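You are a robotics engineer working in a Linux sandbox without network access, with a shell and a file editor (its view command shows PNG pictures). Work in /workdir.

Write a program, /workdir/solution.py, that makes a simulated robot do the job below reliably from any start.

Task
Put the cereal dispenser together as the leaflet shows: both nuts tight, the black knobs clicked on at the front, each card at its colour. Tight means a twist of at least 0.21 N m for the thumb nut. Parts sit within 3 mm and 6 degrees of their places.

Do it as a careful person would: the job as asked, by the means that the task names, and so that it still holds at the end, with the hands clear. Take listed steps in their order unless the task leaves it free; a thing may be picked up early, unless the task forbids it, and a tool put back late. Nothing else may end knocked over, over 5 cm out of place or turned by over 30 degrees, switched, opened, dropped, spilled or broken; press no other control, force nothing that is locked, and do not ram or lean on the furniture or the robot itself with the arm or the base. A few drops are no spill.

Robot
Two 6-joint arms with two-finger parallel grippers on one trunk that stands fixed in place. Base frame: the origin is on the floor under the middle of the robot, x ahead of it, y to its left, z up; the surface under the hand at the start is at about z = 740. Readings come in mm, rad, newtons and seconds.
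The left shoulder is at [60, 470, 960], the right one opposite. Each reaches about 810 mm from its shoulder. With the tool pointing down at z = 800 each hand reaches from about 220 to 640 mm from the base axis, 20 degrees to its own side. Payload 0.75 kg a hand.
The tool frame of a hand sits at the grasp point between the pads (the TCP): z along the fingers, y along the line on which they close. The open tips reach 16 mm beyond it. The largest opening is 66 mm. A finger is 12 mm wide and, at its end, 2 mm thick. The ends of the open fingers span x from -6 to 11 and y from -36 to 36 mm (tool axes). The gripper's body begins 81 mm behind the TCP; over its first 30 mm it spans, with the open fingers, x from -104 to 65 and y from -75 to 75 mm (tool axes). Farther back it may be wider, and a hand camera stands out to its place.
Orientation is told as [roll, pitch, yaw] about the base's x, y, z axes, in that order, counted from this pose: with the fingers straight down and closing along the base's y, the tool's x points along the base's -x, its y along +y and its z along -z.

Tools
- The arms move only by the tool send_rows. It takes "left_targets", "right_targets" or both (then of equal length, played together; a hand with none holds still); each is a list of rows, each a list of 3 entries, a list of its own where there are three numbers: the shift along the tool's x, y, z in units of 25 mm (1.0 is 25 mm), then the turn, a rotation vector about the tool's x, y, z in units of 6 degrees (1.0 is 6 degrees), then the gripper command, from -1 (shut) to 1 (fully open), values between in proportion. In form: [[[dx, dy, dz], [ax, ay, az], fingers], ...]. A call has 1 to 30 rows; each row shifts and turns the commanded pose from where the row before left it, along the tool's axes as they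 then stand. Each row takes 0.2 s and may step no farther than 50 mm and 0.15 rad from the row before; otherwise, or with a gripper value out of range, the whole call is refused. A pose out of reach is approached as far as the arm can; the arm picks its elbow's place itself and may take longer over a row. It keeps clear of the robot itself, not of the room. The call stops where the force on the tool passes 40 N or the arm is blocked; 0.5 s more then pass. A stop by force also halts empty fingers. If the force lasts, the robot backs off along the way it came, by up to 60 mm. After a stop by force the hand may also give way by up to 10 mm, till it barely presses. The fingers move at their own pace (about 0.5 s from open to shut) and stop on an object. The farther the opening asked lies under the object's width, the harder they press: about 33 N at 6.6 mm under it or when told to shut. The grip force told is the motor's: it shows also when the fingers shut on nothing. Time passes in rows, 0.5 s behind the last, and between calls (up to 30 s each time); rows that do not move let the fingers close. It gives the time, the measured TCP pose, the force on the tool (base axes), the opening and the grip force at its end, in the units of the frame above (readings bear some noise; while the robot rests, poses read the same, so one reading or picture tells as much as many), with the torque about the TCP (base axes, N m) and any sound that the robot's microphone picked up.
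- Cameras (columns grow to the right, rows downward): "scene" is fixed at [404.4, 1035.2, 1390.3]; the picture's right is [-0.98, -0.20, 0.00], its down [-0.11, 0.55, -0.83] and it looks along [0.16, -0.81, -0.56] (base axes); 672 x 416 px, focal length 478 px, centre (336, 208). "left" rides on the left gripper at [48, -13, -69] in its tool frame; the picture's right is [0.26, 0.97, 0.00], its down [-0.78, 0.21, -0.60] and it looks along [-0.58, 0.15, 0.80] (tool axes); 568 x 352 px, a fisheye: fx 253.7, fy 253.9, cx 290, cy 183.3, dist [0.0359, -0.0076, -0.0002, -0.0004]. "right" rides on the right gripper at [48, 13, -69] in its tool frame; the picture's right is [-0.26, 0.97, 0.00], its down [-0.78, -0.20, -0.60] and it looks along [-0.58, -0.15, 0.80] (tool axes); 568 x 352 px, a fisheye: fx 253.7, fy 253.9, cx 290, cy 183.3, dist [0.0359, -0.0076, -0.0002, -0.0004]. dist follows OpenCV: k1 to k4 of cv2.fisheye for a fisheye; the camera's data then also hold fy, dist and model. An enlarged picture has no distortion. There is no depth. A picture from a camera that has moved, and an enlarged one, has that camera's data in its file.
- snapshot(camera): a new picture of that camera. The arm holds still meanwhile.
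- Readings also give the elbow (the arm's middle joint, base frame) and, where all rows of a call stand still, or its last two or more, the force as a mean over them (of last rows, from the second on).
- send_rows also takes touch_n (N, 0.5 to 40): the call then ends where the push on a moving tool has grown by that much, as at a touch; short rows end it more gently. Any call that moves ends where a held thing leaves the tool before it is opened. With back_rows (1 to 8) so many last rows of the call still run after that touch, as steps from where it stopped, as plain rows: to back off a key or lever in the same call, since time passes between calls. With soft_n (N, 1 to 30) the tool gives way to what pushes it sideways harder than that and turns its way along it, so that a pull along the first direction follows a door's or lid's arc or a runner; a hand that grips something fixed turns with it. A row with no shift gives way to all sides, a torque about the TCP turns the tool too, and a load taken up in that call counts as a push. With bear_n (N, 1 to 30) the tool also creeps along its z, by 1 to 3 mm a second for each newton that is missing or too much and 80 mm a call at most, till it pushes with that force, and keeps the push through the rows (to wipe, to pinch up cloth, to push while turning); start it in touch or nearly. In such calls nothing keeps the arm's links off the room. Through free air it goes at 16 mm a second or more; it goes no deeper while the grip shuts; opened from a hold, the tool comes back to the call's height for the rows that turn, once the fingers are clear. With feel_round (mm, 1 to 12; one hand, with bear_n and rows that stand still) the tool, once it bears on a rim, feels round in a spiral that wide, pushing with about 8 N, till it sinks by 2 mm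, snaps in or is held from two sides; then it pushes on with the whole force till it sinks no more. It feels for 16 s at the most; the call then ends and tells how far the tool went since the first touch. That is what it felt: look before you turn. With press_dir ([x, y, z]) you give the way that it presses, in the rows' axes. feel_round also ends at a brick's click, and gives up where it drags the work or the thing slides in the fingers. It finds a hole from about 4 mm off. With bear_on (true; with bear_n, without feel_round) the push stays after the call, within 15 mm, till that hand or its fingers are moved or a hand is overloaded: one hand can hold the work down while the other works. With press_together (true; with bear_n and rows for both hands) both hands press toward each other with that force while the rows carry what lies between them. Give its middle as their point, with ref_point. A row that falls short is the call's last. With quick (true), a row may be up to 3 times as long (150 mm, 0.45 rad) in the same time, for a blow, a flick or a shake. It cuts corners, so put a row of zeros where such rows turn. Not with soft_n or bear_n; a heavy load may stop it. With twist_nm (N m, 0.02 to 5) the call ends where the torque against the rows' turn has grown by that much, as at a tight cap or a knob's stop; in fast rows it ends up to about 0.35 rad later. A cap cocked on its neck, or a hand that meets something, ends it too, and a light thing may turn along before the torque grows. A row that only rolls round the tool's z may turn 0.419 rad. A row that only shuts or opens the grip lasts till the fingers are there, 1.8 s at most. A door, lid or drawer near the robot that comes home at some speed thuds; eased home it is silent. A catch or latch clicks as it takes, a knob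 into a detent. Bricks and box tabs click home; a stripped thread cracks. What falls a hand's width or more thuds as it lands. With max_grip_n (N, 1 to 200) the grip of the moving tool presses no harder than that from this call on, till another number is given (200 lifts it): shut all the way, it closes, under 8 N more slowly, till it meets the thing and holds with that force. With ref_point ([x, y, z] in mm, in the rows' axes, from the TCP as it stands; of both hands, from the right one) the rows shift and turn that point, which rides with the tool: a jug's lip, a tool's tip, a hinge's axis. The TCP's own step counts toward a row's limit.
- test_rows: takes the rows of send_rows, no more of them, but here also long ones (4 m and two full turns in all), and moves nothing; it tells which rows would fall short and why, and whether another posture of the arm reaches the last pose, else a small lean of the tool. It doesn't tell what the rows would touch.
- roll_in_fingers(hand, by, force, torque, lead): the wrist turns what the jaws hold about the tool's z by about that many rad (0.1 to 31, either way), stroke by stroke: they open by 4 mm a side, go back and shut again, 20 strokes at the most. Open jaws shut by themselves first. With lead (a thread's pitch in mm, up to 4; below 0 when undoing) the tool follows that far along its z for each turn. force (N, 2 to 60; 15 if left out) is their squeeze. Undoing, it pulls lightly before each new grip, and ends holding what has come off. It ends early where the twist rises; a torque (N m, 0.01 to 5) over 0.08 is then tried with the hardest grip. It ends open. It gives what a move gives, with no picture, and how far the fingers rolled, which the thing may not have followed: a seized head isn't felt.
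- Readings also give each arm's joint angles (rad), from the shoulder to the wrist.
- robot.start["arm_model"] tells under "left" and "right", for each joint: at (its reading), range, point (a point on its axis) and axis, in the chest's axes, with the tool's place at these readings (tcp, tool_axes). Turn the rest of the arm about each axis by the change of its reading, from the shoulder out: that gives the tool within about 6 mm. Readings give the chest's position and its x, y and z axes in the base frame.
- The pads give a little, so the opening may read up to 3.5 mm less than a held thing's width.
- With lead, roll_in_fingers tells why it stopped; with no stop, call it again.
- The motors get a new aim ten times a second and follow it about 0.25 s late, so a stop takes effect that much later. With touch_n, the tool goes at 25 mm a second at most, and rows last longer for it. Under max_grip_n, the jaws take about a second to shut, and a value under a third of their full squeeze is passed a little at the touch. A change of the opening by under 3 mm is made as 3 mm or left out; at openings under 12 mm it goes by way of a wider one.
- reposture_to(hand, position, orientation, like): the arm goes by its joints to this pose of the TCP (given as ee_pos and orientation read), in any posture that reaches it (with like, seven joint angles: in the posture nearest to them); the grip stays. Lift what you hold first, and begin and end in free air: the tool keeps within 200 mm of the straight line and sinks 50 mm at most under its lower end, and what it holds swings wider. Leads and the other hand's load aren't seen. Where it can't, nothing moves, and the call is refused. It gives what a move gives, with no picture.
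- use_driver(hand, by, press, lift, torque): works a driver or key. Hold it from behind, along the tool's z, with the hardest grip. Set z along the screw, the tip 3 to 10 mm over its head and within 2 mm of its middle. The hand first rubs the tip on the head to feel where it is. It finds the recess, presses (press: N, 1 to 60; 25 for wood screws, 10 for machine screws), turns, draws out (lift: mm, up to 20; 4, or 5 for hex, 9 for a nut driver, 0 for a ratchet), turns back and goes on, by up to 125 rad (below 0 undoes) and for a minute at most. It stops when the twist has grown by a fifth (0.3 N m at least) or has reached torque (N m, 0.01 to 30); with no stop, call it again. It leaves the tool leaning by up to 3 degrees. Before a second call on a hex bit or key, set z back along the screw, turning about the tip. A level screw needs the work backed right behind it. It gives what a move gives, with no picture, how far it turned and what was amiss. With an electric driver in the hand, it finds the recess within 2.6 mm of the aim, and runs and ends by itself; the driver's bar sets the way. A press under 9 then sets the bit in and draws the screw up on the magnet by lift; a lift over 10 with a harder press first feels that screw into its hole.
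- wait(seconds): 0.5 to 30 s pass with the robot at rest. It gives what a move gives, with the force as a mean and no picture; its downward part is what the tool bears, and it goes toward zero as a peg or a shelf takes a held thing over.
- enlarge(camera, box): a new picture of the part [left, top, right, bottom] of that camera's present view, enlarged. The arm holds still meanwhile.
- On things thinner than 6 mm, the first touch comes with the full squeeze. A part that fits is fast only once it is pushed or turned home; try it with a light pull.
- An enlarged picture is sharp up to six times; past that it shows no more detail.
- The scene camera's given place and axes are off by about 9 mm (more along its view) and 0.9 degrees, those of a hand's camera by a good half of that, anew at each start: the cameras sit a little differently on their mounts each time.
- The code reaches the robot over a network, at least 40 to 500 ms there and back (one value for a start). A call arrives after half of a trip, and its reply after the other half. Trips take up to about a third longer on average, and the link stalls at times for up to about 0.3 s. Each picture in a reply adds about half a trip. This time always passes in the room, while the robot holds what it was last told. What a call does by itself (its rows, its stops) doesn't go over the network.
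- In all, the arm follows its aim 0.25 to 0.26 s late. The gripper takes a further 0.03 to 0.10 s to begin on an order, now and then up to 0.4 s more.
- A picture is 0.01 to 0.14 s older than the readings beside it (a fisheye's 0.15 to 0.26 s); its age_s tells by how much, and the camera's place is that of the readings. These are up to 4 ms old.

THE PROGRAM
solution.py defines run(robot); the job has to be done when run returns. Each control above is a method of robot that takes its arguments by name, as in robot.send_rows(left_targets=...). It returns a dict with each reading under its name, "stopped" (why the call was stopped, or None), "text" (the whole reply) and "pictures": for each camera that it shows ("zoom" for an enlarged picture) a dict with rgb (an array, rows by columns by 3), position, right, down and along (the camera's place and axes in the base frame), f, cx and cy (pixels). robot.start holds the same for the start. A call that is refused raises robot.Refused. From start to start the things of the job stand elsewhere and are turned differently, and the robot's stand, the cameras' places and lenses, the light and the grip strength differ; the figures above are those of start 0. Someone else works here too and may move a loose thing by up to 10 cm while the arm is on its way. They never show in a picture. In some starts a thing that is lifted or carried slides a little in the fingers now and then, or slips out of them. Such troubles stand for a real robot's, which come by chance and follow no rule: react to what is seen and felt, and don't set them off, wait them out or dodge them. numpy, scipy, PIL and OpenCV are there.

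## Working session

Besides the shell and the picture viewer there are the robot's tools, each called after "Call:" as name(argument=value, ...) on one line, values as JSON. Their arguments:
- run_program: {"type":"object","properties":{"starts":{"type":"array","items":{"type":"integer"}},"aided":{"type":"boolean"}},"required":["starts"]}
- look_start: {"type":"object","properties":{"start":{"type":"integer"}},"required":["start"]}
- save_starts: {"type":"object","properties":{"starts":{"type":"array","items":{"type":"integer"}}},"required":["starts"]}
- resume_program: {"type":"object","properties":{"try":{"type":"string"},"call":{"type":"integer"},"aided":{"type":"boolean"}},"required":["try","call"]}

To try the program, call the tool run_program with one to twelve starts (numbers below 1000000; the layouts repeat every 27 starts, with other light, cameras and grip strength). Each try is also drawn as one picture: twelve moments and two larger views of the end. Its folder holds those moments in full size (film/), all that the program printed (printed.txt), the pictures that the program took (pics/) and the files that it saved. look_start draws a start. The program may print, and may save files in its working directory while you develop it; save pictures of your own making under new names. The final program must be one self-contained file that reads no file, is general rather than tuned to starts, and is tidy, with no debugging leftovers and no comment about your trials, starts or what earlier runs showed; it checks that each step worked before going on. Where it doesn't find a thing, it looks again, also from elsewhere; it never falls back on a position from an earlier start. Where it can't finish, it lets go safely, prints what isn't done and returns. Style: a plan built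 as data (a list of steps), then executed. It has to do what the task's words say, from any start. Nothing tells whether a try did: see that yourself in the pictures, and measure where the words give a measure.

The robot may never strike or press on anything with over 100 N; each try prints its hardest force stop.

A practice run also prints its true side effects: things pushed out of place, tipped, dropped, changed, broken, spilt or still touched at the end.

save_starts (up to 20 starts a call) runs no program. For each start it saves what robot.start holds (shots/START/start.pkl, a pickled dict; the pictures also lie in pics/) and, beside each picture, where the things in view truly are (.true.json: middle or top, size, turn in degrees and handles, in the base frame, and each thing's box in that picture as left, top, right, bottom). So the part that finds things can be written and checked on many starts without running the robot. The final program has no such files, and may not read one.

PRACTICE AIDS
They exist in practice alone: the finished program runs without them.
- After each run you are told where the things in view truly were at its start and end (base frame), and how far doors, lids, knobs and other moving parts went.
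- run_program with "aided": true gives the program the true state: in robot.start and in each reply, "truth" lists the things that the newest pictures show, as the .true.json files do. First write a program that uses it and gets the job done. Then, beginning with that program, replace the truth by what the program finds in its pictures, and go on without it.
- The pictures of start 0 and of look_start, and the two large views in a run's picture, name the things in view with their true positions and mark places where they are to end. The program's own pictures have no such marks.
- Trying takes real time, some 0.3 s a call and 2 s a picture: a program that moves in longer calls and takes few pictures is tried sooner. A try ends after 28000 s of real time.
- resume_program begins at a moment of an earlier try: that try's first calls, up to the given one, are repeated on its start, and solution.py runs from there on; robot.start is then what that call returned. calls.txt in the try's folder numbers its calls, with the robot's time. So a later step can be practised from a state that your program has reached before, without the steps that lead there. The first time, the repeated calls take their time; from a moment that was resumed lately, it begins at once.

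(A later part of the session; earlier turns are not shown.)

View /tmp/f.png

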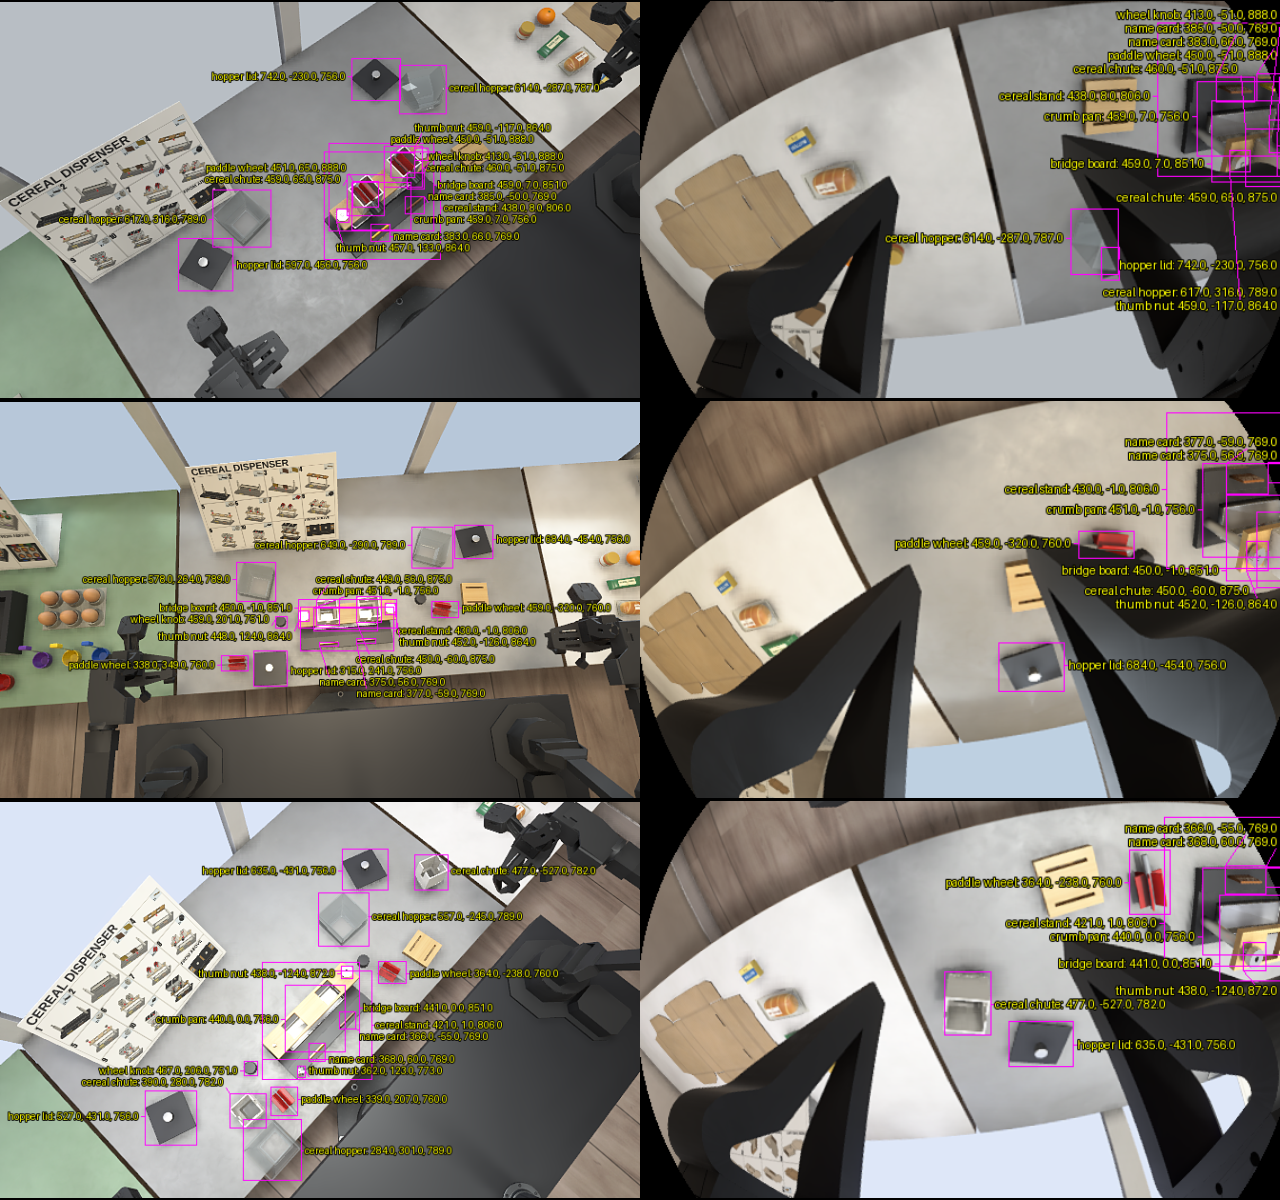

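```bash
cd /workdir && cat src/h_looks.py
```

```text
# ------------------------------------------------------------------------------------------------
# Looking: pictures, the first survey of the table, and finding things again.
# ------------------------------------------------------------------------------------------------

WHOLE_TABLE = (200, 840, -720, 660)
# Where a hand looks from in the survey: x, y toward its own side of the parts, yaw, tilt, roll.
FIRST_LOOKS = [(310, 90, 0, 12, 0), (400, 190, -70, 8, 0)]
MORE_LOOKS = [(470, 130, -15, 22, 15), (470, 380, 5, 18, -15), (270, 360, 5, 5, 0), (520, 270, -145, 8, 0)]
SPARE_LOOKS = [(330, 230, -30, 20, 10), (430, 480, -60, 10, 0), (400, 250, 60, 10, 0), (520, 300, -10, 30, 0)]
SURVEY_HEIGHT = 1030
# Where a hand watches the other's work from: back toward the robot, toward its own side, and up.
WATCHING = [(190, 60, 130), (190, 140, 140), (170, 230, 150), (170, 300, 170),
            (150, 300, 230), (120, 380, 200), (180, 380, 120), (60, 400, 260)]


def snap(w, arm=None):
    name = arm.side if arm else "scene"
    return w.view(w.robot.snapshot(camera=name)["pictures"][name], arm)


def zoom(w, arm, point, radius):
    """A view of the surroundings of the point, by the arm's camera or the scene's; None if it is hidden."""
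    name = arm.side if arm else "scene"
    plain = w.view(w.robot.start["pictures"][name], arm)
    if plain.sees(point + 0.5 * radius * np.vstack([np.eye(3), -np.eye(3)])).sum() < 2:
        return snap(w, arm) if arm else None
    half = max(1.15 * radius * plain.f / norm(point - plain.T[:3, 3]), 48 if arm else 35)
    if half > 150:
        return snap(w, arm)
    size = np.rint(2 * half * np.array([1 if arm else plain.width / plain.height, 1]))
    corner = np.clip(np.rint(plain.project(point) - size / 2), 0, [plain.width, plain.height] - size)
    box = [int(v) for v in (*corner, *(corner + size))]
    return w.view(w.robot.enlarge(camera=name, box=box)["pictures"]["zoom"], arm)


def panorama(w):
    """The scene camera's view of the whole table, pieced together from enlargements."""
    plain = snap(w)
    tile, scale = np.array([252, 156]), 8 / 3
    uv = plain.project(list(itertools.product(np.linspace(*WHOLE_TABLE[:2], 20), np.linspace(-660, 560, 30), [780])))
    uv = uv[plain.inside(uv)]
    rgb = cv2.resize(plain.rgb, None, fx=scale, fy=scale, interpolation=cv2.INTER_CUBIC)
    first = uv.min(0) // 3 * 3
    for cell in np.unique((uv - first) // tile, axis=0):
        corner = np.minimum(first + cell * tile, ([plain.width, plain.height] - tile) // 3 * 3)
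        picture = w.robot.enlarge(camera="scene", box=[int(v) for v in (*corner, *(corner + tile))])["pictures"]["zoom"]
        (u, v), (rows, columns) = np.rint(corner * scale).astype(int), picture["rgb"].shape[:2]
        patch = rgb[v:v + rows, u:u + columns]
        patch[:] = np.clip(picture["rgb"] * (patch.mean((0, 1)) / picture["rgb"].mean((0, 1))), 0, 255)
    return w.view(dict(picture, rgb=rgb, cx=picture["cx"] + u, cy=picture["cy"] + v))


def gauge_mount(w, arm):
    """Learn from the fingers' edges how the camera sits on the hand."""
    view = w.view(w.robot.enlarge(camera=arm.side, box=[170, 90, 410, 330])["pictures"]["zoom"], arm)
    view.blinds = []
    fingers = Thing(Kind("fingers", finger_edges(arm.width), 0, 1))
    fingers.parent = arm
    found = w.sight(view, [fingers], 0.6, 0.1, starts=96)
    note("fingers", arm.side, round(found.match, 2), arm.camera.local[:3, 3].round(1))  #dbg
    return found.match >= 0.6


def judge(w, views, kind, T, but=(), slack=3.0):
    """How well such a thing, standing at about T, matches the views, and its best pose.

    The things left out of the room are the one looked for, if it is known, and those that ride on it."""
    if but:
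        T = min(kind.variants(T), key=lambda P: apart(P, but[0].T)[1]) if kind.period else pose(T[:3, 3], rz(yaw_of(but[0].T)))
    pivot, others = T[:3, 3], w.bodies(but)
    bodies = [(kind.shape, T)] + [(rider.kind.shape, T @ inv(but[0].T) @ rider.T) for rider in but[1:]]
    cov = spread(T, (slack, slack, 0.7), (0.2, 0.2, 70 * slack / kind.shape.radius if kind.period else 0), pivot)
    found = fit(views, bodies, pivot, cov, others, most=250, starts=8)
    return found.match * min(1.0, found.count / 70), right_way_round(views, kind, found.move @ T, others)


def right_way_round(views, kind, T, others):
    """T, or T turned to the pose that looks nearly the same, whichever shows the marks better."""
    if not kind.shape.marks:
        return T
    poses = T, T @ (pose((0, 2 * PADDLES, 0), rz(math.pi)) if kind is WHEEL else pose(R=rz(math.pi / 2)))
    matches = [fit(views, [(kind.shape.marks_alone, P)], P[:3, 3], spread(P, 0.4, 0.3, P[:3, 3]), others,
                   most=120, starts=2).match for P in poses]
    note("way round", kind.name, np.round(matches, 2), level=2)  #dbg
    return poses[int(matches[1] > matches[0] + 0.02)]


def taken_up(w, kind, T, but=()):
    """Whether another known thing stands where such a thing at T would. One that is looked for again may lie closer."""
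    overlap = max(17 if but else 8, kind.shape.radius / 5)
    return any(gap(kind.footprint(T), thing.footprint) < -overlap for thing in w.things
               if thing not in but and thing.parent not in w.arms)


def candidates(w, floor, kind, count, but=()):
    """Likely poses of such a thing where no other stands, as (match, pose), best first."""
    found = []
    for score, T in floor.search(kind, count + 3):
        if len(found) < count and not taken_up(w, kind, T, but):
            match, T = judge(w, floor.views, kind, T, but, 1.5 * floor.cell)
            found.append((match + score, match, T))
    found.sort(key=lambda c: -c[0])
    note("candidates", kind.name, *[f"{c[0] - c[1]:.2f}/{c[1]:.2f}@{c[2][:2, 3].round()}" for c in found], level=2)  #dbg
    return [c[1:] for c in found]


def discover(w, views, kinds, least, cell):
    """Add the things of these kinds that the views show and that aren't known yet."""
    floor = Floor([w.recall(view) for view in views], WHOLE_TABLE, cell, [thing.body for thing in w.of(LEAFLET)])
    for kind in kinds:
        if len(w.of(kind)) == kind.count:
            continue
        for match, T in candidates(w, floor, kind, kind.count + 2):
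            if match >= least * kind.plain and len(w.of(kind)) < kind.count and not taken_up(w, kind, T):
                thing = w.rest(Thing(kind), T, 20, 4)
                w.anchor(max(views, key=lambda view: len(view.edge_points([thing.body], (), 700)[0])), thing, T)
                for view in views:
                    w.sight(view, [thing], 0.8 * least * kind.plain, most=300, starts=8)


def discover_leaflet(w, views):
    """Add the leaflet, which stands behind the parts and faces the robot, if the views show it."""
    best = 0.0, None
    for _, T in Floor([w.recall(view) for view in views], (560, 840, -640, 640), 4.0).search(LEAFLET, 12):
        if not taken_up(w, LEAFLET, T):
            cov = spread(T, (35, 6, 1), (0.2, 0.2, 1.5), T[:3, 3])
            found = fit(views, [(LEAFLET.shape, T)], T[:3, 3], cov, w.bodies(), most=200, starts=16)
            best = max(best, (found.match, found.move @ T), key=lambda c: c[0])
    note("leaflet", round(best[0], 2), None if best[1] is None else best[1][:2, 3])  #dbg
    if best[0] >= 0.33:
        w.rest(Thing(LEAFLET), best[1], 3, 1)


def spot_bridge(view):
    """The bridge's best match in a view whose pose is still uncertain, and its pose there."""
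    best = 0.0, None
    for _, T in Floor([view], (240, 640, -420, 420), 4.0).search(BRIDGE, 4):
        pivot = T[:3, 3]
        ray = unit(pivot - view.T[:3, 3])
        cov = spread(T, (9, 5, 1), (4, 4, 2.5), pivot) + np.pad(np.outer(ray, ray) * 18 ** 2, (0, 3))
        found = fit([view], [(BRIDGE.shape, T)], pivot, cov, starts=40)
        if found.match > best[0] and found.count > 170:
            best = found.match, found.move @ T
    return best


def register(w, view):
    """Lay a view onto the known things, then learn from each of them. Tells whether that worked."""
    things = [thing for thing in w.things if thing.kind not in (LEAFLET, HOPPER)]
    found = w.sight(view, things, 0.45, 1.5, starts=64)
    note("register", round(found.match, 2), found.count, level=2)  #dbg
    if found.match < 0.45 or found.count < 60:
        return False
    for thing in things:
        w.sight(view, [thing], 0.42, most=300, starts=8)
    return True


def survey_look(w, arm, middle, look, opening=WIDE):
    """A view from one of the survey's poses, or from as near to it as the arm reaches."""
    x, y, yaw, tilt, roll = look
    side = -arm.sign
    dx, dy = spots(w.surveys, 30)[-1]      # a new survey looks from new places
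    T = pose((x + dx, middle + y * side + dy, SURVEY_HEIGHT), aimed(yaw * side * DEG, tilt * DEG) @ rx(roll * side * DEG))
    inward = (parked(arm)[:3, 3] - T[:3, 3]) / 12
    T = next(shifted(T, k * inward) for k in range(13) if k == 12 or arm.solve(shifted(T, (k - 1) * inward), SPARE) is not None)
    travel(w, arm, T, opening)
    return snap(w, arm)


def find_bearings(w, arm):
    """Look from one place after another till the bridge is seen. Gives that view and the others."""
    views = []
    for look in FIRST_LOOKS + SPARE_LOOKS + MORE_LOOKS:
        views.append(survey_look(w, arm, 0, look))
        if len(views) == 1 or not w.gauged[arm.side]:
            w.gauged[arm.side] = gauge_mount(w, arm)
        match, T = spot_bridge(w.recall(views[-1]))
        note("bridge", arm.side, round(match, 2))  #dbg
        if match >= 0.66:
            bridge = (w.of(BRIDGE) or [w.rest(Thing(BRIDGE), T, 60, 15)])[0]
            w.anchor(views[-1], bridge, min(BRIDGE.variants(T), key=lambda P: apart(P, bridge.T)[1]))
            w.sight(views[-1], [bridge])
            return views[-1], views[:-1]
    raise Trouble("the bridge was not seen")


def recalibrate(w, views):
    """Learn everything anew from the views, now that the errors are roughly known. Gives those that fit."""
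    for arm in w.arms:
        arm.nudge(np.r_[np.zeros(6), -arm.errors[6:]])
        w.admit(arm, np.r_[[0.8 * DEG] * 6, ARM_DOUBT[6:]])
    w.admit(w.scene, doubts(10, 0.6))
    for thing in w.things:
        w.rest(thing, thing.T, 3, 1)
    return [view for view in views if register(w, view)]


def survey(w):
    """Find all things, and with them the errors of the arms and the cameras."""
    w.reset()
    w.surveys += 1
    for arm in sorted(w.arms, key=lambda arm: arm.sign):
        travel(w, arm, parked(arm), WIDE)
    placed, others = [], [panorama(w)]
    for arm in w.arms:
        first, earlier = find_bearings(w, arm)
        placed.append(first)
        others += earlier + [survey_look(w, arm, w.of(BRIDGE)[0].T[1, 3], look) for look in FIRST_LOOKS[1:] + MORE_LOOKS]
        travel(w, arm, parked(arm), 24)
        gauge_mount(w, arm)
    others = others[1:] + others[:1]
    discover(w, placed, (STAND,), 0.44, 3.0)
    for least in (0.55, 0.48):
        discover(w, placed, (STAND, LID, CHUTE, FULL_RACK, WHEEL), least, 3.0)
        placed += [view for view in others if view not in placed and register(w, view)]
    discover(w, placed, (STAND, PAN, LID, CHUTE, FULL_RACK, WHEEL), 0.4, 3.0)
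    placed = recalibrate(w, placed + [view for view in others if view not in placed])
    for look in [None] + SPARE_LOOKS:
        for arm in w.arms if look else ():
            view = survey_look(w, arm, w.of(BRIDGE)[0].T[1, 3], look)
            placed += [view] if register(w, view) else []
            travel(w, arm, parked(arm))
        if not w.of(LEAFLET):
            discover_leaflet(w, placed)
        discover(w, placed, KIT, 0.34, 2.0)
        missing = [kind.name for kind in (*KIT, LEAFLET) if len(w.of(kind)) < kind.count]
        if not missing:
            break
    else:
        raise Trouble("not found: " + ", ".join(missing))
    w.table = surely_table(w)
    unpack_rack(w)
    dump_views(w, placed)  #dbg


def surely_table(w):
    """The corners of the rectangle round all things, square to the leaflet and so to the table."""
    R = w.of(LEAFLET)[0].T[:2, :2]
    corners = np.vstack([thing.footprint for thing in w.things]) @ R
    low, high = corners.min(0), corners.max(0)
    return rect(*(high - low) / 2, 0, *(high + low) / 2)[:, :2] @ R.T


def unpack_rack(w):
    """From now on, take the rack and the two cards in it as three things."""
    rack = w.of(FULL_RACK)[0]
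    rack.kind = RACK
    w.rest(rack, min(RACK.variants(rack.T), key=lambda T: -T[0, 1]), 1.5, 1.5)
    for k in (-1, 1):
        card = Thing(CARD)
        w.put(card, rack, rack.T @ pose((0, 24 * k, 5)), (0.6, 0.4, 0.2), (1, 0.2, 0.5))
        w.things.append(card)


def observe(w, things, point, radius, cameras, **effort):
    """Learn where the things are from these arms' cameras (None: the scene's). Gives how well each matched."""
    views = [view for view in (zoom(w, arm, point, radius) for arm in cameras) if view]
    keep_case(w, things, views)  #dbg
    matches = [locate(w, thing, views, **effort) for thing in things]
    dump_views(w, views, things[0].kind.name)  #dbg
    return matches, views


def locate(w, thing, views, **effort):
    """Fit the thing to all the views at once, then learn from each. Gives how well it matched."""
    pivot, radius, least = thing.middle, thing.kind.shape.radius, 0.33 * thing.kind.plain
    group = [thing] + w.riding(thing) * (thing.parent is None)
    floor = doubts(0.8, 0.8 / radius / DEG)
    if thing.parent in w.arms:      # it may have slid or swung between the pads
        doubtful, jolt = 0.36, ((7, 0.3, 12), (1, 16, 1), thing.parent.T @ pose(PAD))
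    else:                           # or have been pushed along the table
        doubtful, jolt = 0.47 * (thing.parent is None), (9 * ON_TABLE[0], 450 / radius * ON_TABLE[1], thing.T)

    def fit_all(more, **effort):
        cov = 1.5 * w.doubt(thing, thing.parent, pivot)[0] + np.diag(floor ** 2) + more
        return fit([w.recall(view) for view in views], [t.body for t in group], pivot, cov, w.bodies(group), most=400, **effort)

    together = fit_all(0, **effort)
    if together.firm < doubtful * thing.kind.plain:
        farther = fit_all(spread(jolt[2], *jolt[:2], pivot), starts=96)
        note("farther", thing.kind.name, round(together.firm, 2), round(farther.firm, 2), (twist_of(farther.move, pivot) * [1, 1, 1, 57, 57, 57]).round(1), level=2)  #dbg
        if farther.firm > max(least, together.firm + 0.1):
            w.loosen(thing, *jolt)
            together = farther
    if together.match >= least and together.count >= 20:
        w.learn(w.doubt(thing, thing.parent, pivot)[1], together, 2 * floor)
    fits = [w.sight(view, [thing], least, starts=8) for view in views]
    note("see", thing.kind.name, f"all {together.match:.2f} {together.firm:.2f} {(twist_of(together.move, pivot) * [1, 1, 1, 57, 57, 57]).round(1)}", *[f"{view_name(w, v)} {f.match:.2f} {f.firm:.2f}/{f.count} {(twist_of(f.move, pivot) * [1, 1, 1, 57, 57, 57]).round(1)}" for v, f in zip(views, fits)], level=2)  #dbg
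    alone = sum(found.firm * found.count for found in fits) / (10 + sum(found.count for found in fits))
    return max(alone, together.firm * (len(group) > 1)) / thing.kind.plain


def steady(w, arm, but):
    """Correct the arm's errors by the other things that its camera sees from here."""
    view = snap(w, arm)
    for thing in w.things:
        if thing not in but and thing.parent is None and thing.kind not in (LEAFLET, HOPPER, PAN):
            if norm(thing.middle - view.T[:3, 3]) < 400 and view.inside(view.project(thing.middle), 20):
                w.loosen(thing, 0.7 * ON_TABLE[0], 0.5 * ON_TABLE[1])
                w.sight(view, [thing], 0.5, 0.3, most=300, starts=8)


def watch(w, arm, point, busy=None):
    """Take a free hand to where its camera sees the point, clear of where the other is to be. Tells if it could."""
    room = Room(w, arm, alone=busy is None)
    if busy is not None:
        room.expect(w.other(arm), busy)
    for back, aside, up in WATCHING:
        T = gazing(arm, point + (-back, -aside * arm.sign, up), point)
        q = arm.solve(T, SPARE)
        if q is not None and room.clear(q, WIDE, True) and room.leeway(q, WIDE) > LEEWAY + 10:
            if busy is None or route(w, arm, q, WIDE):
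                travel(w, arm, T, WIDE)
                return True
    return False


def gaze_at(w, point, turn):
    """Take a hand to where it looks down on the point from about this side. Gives that hand, or None."""
    for arm in sorted(w.arms, key=lambda arm: norm(arm.shoulder - point) + 1000 * bool(arm.held)):
        outward = math.atan2(*(point - arm.shoulder)[1::-1])
        poses = (gazing(arm, point + rz(outward + turn) @ [-back, 0, 0] + 300 * UP, point) for back in (130, 200, 270, 340))
        for T in [T for T in poses if arm.solve(T, SPARE) is not None][:1]:
            with contextlib.suppress(Trouble):
                travel(w, arm, T, None if arm.held else WIDE)
                return arm
    return None


def around(point, reach):
    """The window of the table within this reach of the point."""
    return np.clip(np.repeat(point[:2], 2) + reach * np.array([-1, 1, -1, 1]), *np.reshape(WHOLE_TABLE, (2, 2)).T.repeat(2, 1))


def postures_seen(w, thing, views, point):
    """The ways of resting near the point that match these close views, as (kind, pose), best first."""
    kinds, radius, others, options = postures(thing.kind), thing.kind.shape.radius, w.bodies([thing]), []
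    floor = Floor(views, around(point, 1.5 * radius + 15), 1.5 if radius < 40 else 2.0)
    peaks = {kind: [T for _, T in floor.search(kind, 2)] for kind in kinds}
    hubs = [T for kind in kinds if not kind.period for T in peaks[kind]]      # straight edges don't mislead a round outline

    def fitted(kind, T, views, slack):
        cov = spread(T, (slack, slack, 1), (0.5, 0.5, 60 * slack / radius * bool(kind.period)), T[:3, 3])
        return fit(views, [(kind.shape, T)], T[:3, 3], cov, others, most=300, starts=16)

    for kind in kinds:
        poses = [T @ pose(R=rz(turn)) for starts, turns in ((peaks[kind], QUARTERS), (hubs, ALL_ROUND[::2]))
                 for T in starts for turn in turns] if kind.period else hubs
        rough = sorted(((found := fitted(kind, T, views, 4)).match * found.count, k, found.move @ T) for k, T in enumerate(poses))
        for T in [T for _, _, T in rough if not taken_up(w, kind, T, [thing])][-4:]:
            fits = [fitted(kind, T, [view], 2) for view in views]
            matches, firm, counts = np.array([(found.match, found.firm, found.count) for found in fits]).T
            options.append((matches @ counts, firm @ counts / (100 + counts.sum()), kind, T))
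    options.sort(key=lambda option: -option[0])
    note("posture", *dict.fromkeys(f"{kinds.index(o[2])}:{o[0] // 10 * 10:.0f}/{o[1]:.2f}@{o[3][:2, 3].round()}{yaw_of(o[3]) / DEG + 0.01:.0f}" for o in options))  #dbg
    return [(kind, T) for explained, firm, kind, T in options if min(explained / 125, firm / 0.2) >= kind.plain]


def close_views(w, point, radius, turn):
    """Enlarged views of the point from two sides, and from the scene camera."""
    views = [zoom(w, gaze_at(w, point, turn + side), point, radius) for side in (-0.7, 0.7)]
    return list(filter(None, views + [zoom(w, None, point, radius)]))


def search_round(w, near):
    """Look at the surroundings of a place from more and more sides. Yields the views so far, a window, and the side."""
    views = []
    for reach, turn in ((150, 0), (170, 0.9), (220, -0.9), (600, 0)):
        arm = gaze_at(w, near, turn)
        views += filter(None, [arm and snap(w, arm), zoom(w, None, near, reach) if reach < 300 else panorama(w)])
        yield [w.recall(view) for view in views], around(near, reach), turn


def standing_finds(w, thing, near):
    """Yields where the thing is seen to stand as it did: (kind, pose, views)."""
    for views, window, _ in search_round(w, near):
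        floor = Floor(views, window, 2.0, [t.body for t in w.of(LEAFLET)])
        for match, T in candidates(w, floor, thing.kind, 3, [thing, *w.riding(thing)])[:1]:
            if match >= 0.38 * thing.kind.plain:
                yield thing.kind, T, views


def fallen_finds(w, thing, near):
    """Yields where and how the thing is seen to lie, from close by: (kind, pose, views)."""
    radius, dismissed = thing.kind.shape.radius, []

    def suspects():
        yield near, 0
        for views, window, turn in search_round(w, near):
            keep_case(w, [thing], views)  #dbg
            floor = Floor(views, window, 2.0, w.bodies([thing]))
            shaped = [apply(T, kind.shape.middle) for kind in postures(thing.kind)
                      for match, T in candidates(w, floor, kind, 3, [thing])[:1] if match >= 0.3 * kind.plain]
            blots = [T[:3, 3] + 10 * UP for _, T in floor.blots(radius, 12) if not taken_up(w, NUT, T, [thing])]
            note("blots", *[f"{s:.3f}@{T[:2, 3].round()}" for s, T in floor.blots(radius, 12) if not taken_up(w, NUT, T, [thing])][:5])  #dbg
            yield from ((point, turn / 2) for point in blots[:1] + shaped + blots[1:2 + len(views) // 4])

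    for point, turn in suspects():
        if all(norm(point - other) > radius for other in dismissed):
            dismissed.append(point)
            close = close_views(w, point, radius + 25, turn)
            keep_case(w, [thing], close)  #dbg
            yield from ((kind, T, close) for kind, T in postures_seen(w, thing, [w.recall(view) for view in close], point))


def find_again(w, thing, fallen=False):
    """Search for a thing that isn't where it was. One that has fallen may lie toppled."""
    thing.missing = True
    finds = fallen_finds if thing.kind.after or fallen and len(postures(thing.kind)) > 1 else standing_finds
    found = next(finds(w, thing, np.r_[thing.middle[:2], TABLE + 10]), None)
    if not found:
        raise Trouble(f"the {thing.kind.name} was not found again")
    thing.kind, T, views = found
    w.rest(thing, T, 2, 2).missing = False
    for view in views:
        w.sight(view, [thing], 0.33 * thing.kind.plain)
    note("found again", thing.kind.name, postures(thing.kind).index(thing.kind), T[:2, 3].round(), round(yaw_of(T) / DEG))  #dbg
    dump_views(w, views, "found")  #dbg
```

```bash
cd /workdir && cat src/i_grips.py
```

```text
# ------------------------------------------------------------------------------------------------
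# Grips and seats, and the choice of a hand and a grip that serve both to take a part and to put it.
# ------------------------------------------------------------------------------------------------

PAD = np.array([2.0, 0.0, 10.0])        # where the pads press, in the tool's frame
CENTRED = PAD * [0, 1, 1]               # the same on the axis that the wrist rolls about
QUARTERS = np.arange(4) * math.pi / 2
ALL_ROUND = np.arange(24) * math.pi / 12
TILTS = (0, 10, 20, 30, 40, 50, 60, 70, -15, -30)
SKEWS = (0, -12, 12, -24, 24)


@dataclass(eq=False)
class Grip:
    pose: np.ndarray        # the tool in the frame of the thing, once it is held
    before: np.ndarray      # the same before the fingers close; they turn a light thing to suit them
    width: float
    opening: float
    lift: float             # how far the hand has to rise to be well over the thing
    tilt: float
    cost: float


def pinches(kind, point, yaws, width, opening, tilts=TILTS, skews=(0,), cost=0.0, pad=PAD):
    """Grips at a point of the thing, leaning in these directions, that the fingers can come down to."""
    for yaw, tilt, skew_by in itertools.product(yaws, tilts, skews):
        held, before = (pose(point - R @ pad, R) for R in (aimed(yaw + s * DEG, tilt * DEG) for s in (0, skew_by)))
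        fingers = apply(before, jaws_shape(opening).skin(7))
        fingers = fingers[fingers[:, 2] < kind.shape.bounds[1][2]]
        if all(kind.shape.distance(fingers + up * UP).min() > 1 for up in (0, 10, 25, 40, 55)):
            lift = kind.shape.bounds[1][2] - fingers[:, 2].min() + 25
            yield Grip(held, before, width, opening, lift, tilt,
                       cost + (tilt / 35) ** 2 + 0.4 * (tilt < 0) + abs(skew_by) / 6)


def wall_pinches(kind, half, z, offsets, cost):
    for yaw, side, offset in itertools.product(QUARTERS, (-1, 1), offsets):
        yield from pinches(kind, rz(yaw) @ [offset, side * half, z], [yaw], 3, 24, skews=SKEWS, cost=cost + abs(offset) / 20)


def toppled_grips(kind):
    lengthwise, crosswise, tilts = QUARTERS[::2], QUARTERS[1::2], (0, 20, 30, 40, 50, 60, -20, -30, -40, -50)
    ways = {
        ("nut", True): [((0, -3.4, 14), crosswise, 28, 44), ((0, 0, 17), lengthwise, 14.8, 30)],
        ("nut", False): [((0, 0, 9.5), ALL_ROUND, 28, 44)],
        ("knob", True): [((0, -2, 17), crosswise, 32.4, 48), ((0, 0, 20), lengthwise, 22, 38)],
        ("knob", False): [((0, 0, 12), ALL_ROUND, 32.4, 48)],
        ("chute", True): [((0, -12, 43), crosswise, 58, WIDE)],
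        ("hopper", True): [(apply(kind.step, (x, -22, 89)), crosswise, 3, 24) for x in (-46.5, 46.5)],
    }[kind.name, bool(kind.period)]
    return [grip for way in ways for grip in pinches(kind, *way, tilts, SKEWS if way[2] < 5 else (0,))]


@functools.lru_cache(None)
def grips(kind):
    lengthwise, crosswise = QUARTERS[::2], QUARTERS[1::2]
    if kind.after:
        return toppled_grips(kind)
    ways = {
        STAND: [pinches(kind, (k * POST, AXIS, z), ALL_ROUND, 15.5, 48, tilts, pad=PAD * [0.5, 0, 0] - depth * UP)
                for k in (-1, 1) for z, depth, tilts in ((46, 6, (40, 50)), (62, 6, (60, 70)))],
        PAN: [pinches(kind, (0, 0, 16), lengthwise, 55, WIDE)],
        BRIDGE: [pinches(kind, (0, 0, 9), lengthwise, 59, WIDE)],
        CARD: [pinches(kind, (0, 0, 32), lengthwise, 4, 20)],
        NUT: [pinches(kind, (0, 0, 10.5), ALL_ROUND, 28, 44, (0, 20, 40, 55), pad=CENTRED)],
        CHUTE: [pinches(kind, (0, 0, 62), crosswise, 58, WIDE), pinches(kind, (0, 0, 42), lengthwise, 58, WIDE, cost=0.5),
                wall_pinches(kind, 27.5, 76, (0, 13), 1.5),
                *[pinches(kind, rz(yaw) @ [-15, 0, 72], [yaw], 58, WIDE, (40, 50, 60, 70), cost=1.0) for yaw in QUARTERS]],
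        WHEEL: [pinches(kind, (0, PADDLES, 37.5), crosswise, 24.6, 34)],
        KNOB: [pinches(kind, (0, 0, 14), ALL_ROUND, 32.4, 48, (0, 15, 30, 45, 60), pad=CENTRED)],
        HOPPER: [wall_pinches(kind, 46.5, 88, (0, -18), 0.0)],
        LID: [pinches(kind, (0, 0, 25), ALL_ROUND, 23.6, 40, pad=CENTRED)],
    }
    found = [grip for way in ways[kind] for grip in way]
    return [grip for grip in found if not (kind is CHUTE and grip.width < 5 and abs(apply(grip.pose, PAD)[0]) < 10)]


@dataclass(eq=False)
class Seat:
    base: Thing | None      # what the part sits on; None for the table
    local: np.ndarray       # where, in the frame of the base
    depth: float = 0.0      # how far out of its seat the part is when it first meets the base
    play: float = 1.0
    short: float = 0.0      # how far from home the part may be let go, as the fingers can't follow it all the way

    @property
    def T(self):
        return self.local if self.base is None else self.base.T @ self.local

    def turned(self, turn):
        return replace(self, local=self.local @ pose(R=rz(turn)))

    def variants(self, kind):
        period = kind.period or math.pi / 6
        return [self.turned(k * period) for k in range(round(2 * math.pi / period))]

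    @property
    def inward(self):
        return -self.T[:3, 2]

    def out(self, by):
        """The part's pose when it is that far out of its seat."""
        return self.T @ pose((0, 0, by))


def strain(arm, poses, room=None, opening=WIDE):
    """How awkward it is for the arm to take these poses in turn; None if it can't, or has no room at the first."""
    path = []
    for T in poses:
        path.append(arm.solve(T, SPARE))
        if path[-1] is None or np.abs(path[-1] - path[max(0, len(path) - 2)]).max() > 0.9:
            return None
    if room and not room.clear(path[0], opening):
        return None
    path = np.abs(path)
    excess = np.maximum(0, [0.95 - path[:, 2].min(), 0.6 - path[:, 4].min(), path[:, [3, 5]].max() - 2.4])
    return float((excess ** 2).sum() / 0.12 + 0.3 * path[0, 5])


def taking(arm, T, grip, room=None):
    """The strain of taking a thing that stands at T."""
    heights = 0, -5, grip.lift / 2, grip.lift + 8
    return strain(arm, (shifted(T @ grip.before, up * UP) for up in heights), room, grip.opening)


def putting(arm, seat, grip, room=None):
    """The strain of putting a thing into its seat, and of drawing the hand away."""
    lift = max(seat.depth + 22, grip.lift)
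    return strain(arm, (seat.out(by) @ grip.pose for by in (0, -6, lift / 2, lift + 8)), room, grip.opening)


def cheapest(ways):
    return sorted(ways, key=lambda way: way[0])


@contextlib.contextmanager
def supposing(thing, T):
    """Within this, the thing counts as standing at T."""
    before, thing.parent, thing.local = (thing.parent, thing.local), None, T
    try:
        yield
    finally:
        thing.parent, thing.local = before


def dislike(thing, arm, grip):
    """The cost of a hold, which is greater if one like it has failed."""
    return grip.cost + sum(1.0 * (grip.tilt == before.tilt) + 0.7 * (apart(grip.pose, before.pose)[1] < 0.6)
                           for other, before in thing.failed if other is arm)


def each_hold(w, thing, gone=()):
    """The ways of taking the thing where it is, as (cost, arm, grip)."""
    for arm in w.arms:
        room = Room(w, arm, [thing, thing.seat and thing.seat.base], gone, True)
        for grip in grips(thing.kind):
            if (cost := taking(arm, thing.T, grip, room)) is not None:
                yield dislike(thing, arm, grip) + cost, arm, grip


def holds(w, thing):
    return [(0.0, thing.parent, thing.grip)] if thing.parent in w.arms else cheapest(each_hold(w, thing))


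def easy_holds(w, thing):
    """The ways of taking the thing that might be had if it stood elsewhere."""
    return cheapest((dislike(thing, arm, grip), arm, grip) for grip in grips(thing.kind) for arm in w.arms if grip.cost < 2.2)


def can_take(w, thing, gone=()):
    return thing.parent in w.arms or any(each_hold(w, thing, gone))


def loose_near(w, thing, within):
    """The parts that stand on the table near the thing, nearest first."""
    gaps = {t: gap(t.footprint, thing.footprint) for t in w.things
            if t is not thing and t.parent is None and t.kind not in (STAND, RACK, LEAFLET)}
    return sorted((t for t in gaps if gaps[t] < within), key=gaps.get)


def seating_ways(w, thing, ways, seat):
    """Those of these holds that also serve the seat, as (cost, arm, grip, seat), cheapest first."""
    rooms = {arm: Room(w, arm, [seat.base], [thing], True) for arm in w.arms}
    if seat.base:
        ways = [way for way in ways if abs(way[2].tilt) <= {NUT: 0, WHEEL: 50}.get(thing.kind, 90)]
    if thing.kind is KNOB and seat.base:        # the nearer hand has to hold against it from behind
        ways = [way for way in ways if way[1] is not w.nearer(seat.T[:3, 3])]
    return cheapest((cost + more, arm, grip, variant) for variant in seat.variants(thing.kind) for cost, arm, grip in ways
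                    if (more := putting(arm, variant, grip, rooms[arm])) is not None)


def free_places(w, thing, keep_out, lesser):
    """Poses on the table, clear of the other things but the lesser ones, and of these polygons.

    Each row tells how roomy the place is, its x, y and yaw, and as bits which lesser things are in it."""
    grid = Grid(4.0)
    table, free = grid.paint(np.zeros(grid.size, np.uint8), w.table, 1), np.ones(grid.size, np.uint8)
    for polygon in [t.footprint for t in w.things if t not in (thing, *lesser) and t.parent not in w.arms] + list(keep_out):
        grid.paint(free, polygon, 0)
    clearance = cv2.distanceTransform(free, cv2.DIST_L2, 3) * grid.cell * table
    taken, disc = np.zeros(grid.size, np.int32), cv2.getStructuringElement(cv2.MORPH_ELLIPSE, (9, 9))
    for k, other in enumerate(lesser):
        taken |= cv2.dilate(grid.paint(np.zeros_like(free), other.footprint, 1), disc).astype(np.int32) << k
    corners = thing.kind.footprint(np.eye(4))
    rim = np.vstack([np.linspace(a, b, 12) for a, b in zip(corners, np.roll(corners, 1, 0))])
    centres = np.mgrid[240:700:12, -680:680:12].reshape(2, -1).T
    centres = centres[grid.read(clearance, centres) > 20]
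    places = []
    for yaw in ALL_ROUND:
        points = centres[:, None] + np.vstack([rim, rim / 2]) @ rz(yaw)[:2, :2].T
        room = grid.read(clearance, points).min(1)
        bits = np.bitwise_or.reduce(grid.read(taken, points), axis=1)
        places.append(np.c_[room, centres, np.full(len(room), yaw), bits][room >= 14])
    return np.vstack(places)


def hinders(w, thing, T, gone):
    """Whether the thing, standing at T, would keep the hands from a neighbour, or the built dispenser from it."""
    built = Thing(BUILT)
    built.local = on_table(*HOME) @ pose((0, AXIS, 0))
    with supposing(thing, T):
        w.things.append(built)
        shut_in = not can_take(w, thing, [*w.of(STAND), *gone])
        w.things.remove(built)
        return shut_in or any(not can_take(w, t, gone) and can_take(w, t, [thing, *gone])
                              for t in loose_near(w, thing, 110) if t not in gone)


def way_aside(w, thing, ways, keep_out=(), onward=None, lesser=()):
    """A hold and a place on the table where the thing is easy to take: (cost, arm, grip, spot, things to move first).

    If onward holds are given, the thing has to be easy to take there in one of them."""
    room = functools.cache(lambda arm, gone: Room(w, arm, gone=[thing, *gone], alone=True))
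    ways = ways[:40]
    if not ways or onward == []:
        return None
    places = free_places(w, thing, keep_out, lesser)
    costs = (norm(places[:, 1:3] - thing.T[:2, 3], axis=1) / 300 + np.maximum(0, 50 - places[:, 0]) / 15
             + np.maximum(0, 230 + thing.kind.shape.radius - places[:, 1]) / 25
             + 4.0 * np.bitwise_count(places[:, 4].astype(int)))
    for users in filter(None, (ways, onward)):
        reach = np.min([norm(places[:, 1:3] - arm.shoulder[:2], axis=1) for arm in {way[1] for way in users}], 0)
        costs += np.maximum(0, np.abs(reach - 420) - 110) / 40
    found = []
    for k in np.argsort(costs + 1.5 * np.random.default_rng(0).random(len(costs)))[:2500]:
        spot = Seat(None, on_table(*places[k, 1:4]))
        gone = tuple(other for i, other in enumerate(lesser) if int(places[k, 4]) >> i & 1)
        there = next(((cost + more, arm, grip) for cost, arm, grip in ways
                      if (more := putting(arm, spot, grip, room(arm, gone))) is not None), None)
        if there:
            again = next((cost + more for cost, arm, grip, *_ in onward[:60]
                          if (more := taking(arm, spot.T, grip, room(arm, gone))) is not None), None) if onward else 0
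            if again is not None:
                found.append((costs[k] + there[0] + again, *there[1:], spot, gone))
        if len(found) >= 50:
            break
    found = cheapest(found)
    return next((way for way in found if not hinders(w, thing, way[3].T, way[4])), found[0] if found else None)


def way_toward(w, thing, ways, seat):
    """A way aside to where the thing can be taken in a grip that serves the seat."""
    return way_aside(w, thing, ways, onward=seating_ways(w, thing, easy_holds(w, thing), seat))


def righting(kind, ways):
    """Those holds on a toppled part with which it can be turned a step toward upright: (cost, arm, grip, grip after that)."""
    palm, found = np.vstack(palm_shape(1).hulls), []
    for cost, arm, grip in ways:
        for spin in [0] if kind.period else math.atan2(*grip.pose[1::-1, 1]) + QUARTERS[::2]:
            T = inv(pose(R=rz(spin)) @ kind.step) @ grip.pose
            if apply(T, palm)[:, 2].min() > 4 and abs(T[2, 1]) < 0.1:
                found.append((cost, arm, grip, replace(grip, pose=T, lift=kind.after.shape.middle[2] + 30)))
    return found
```

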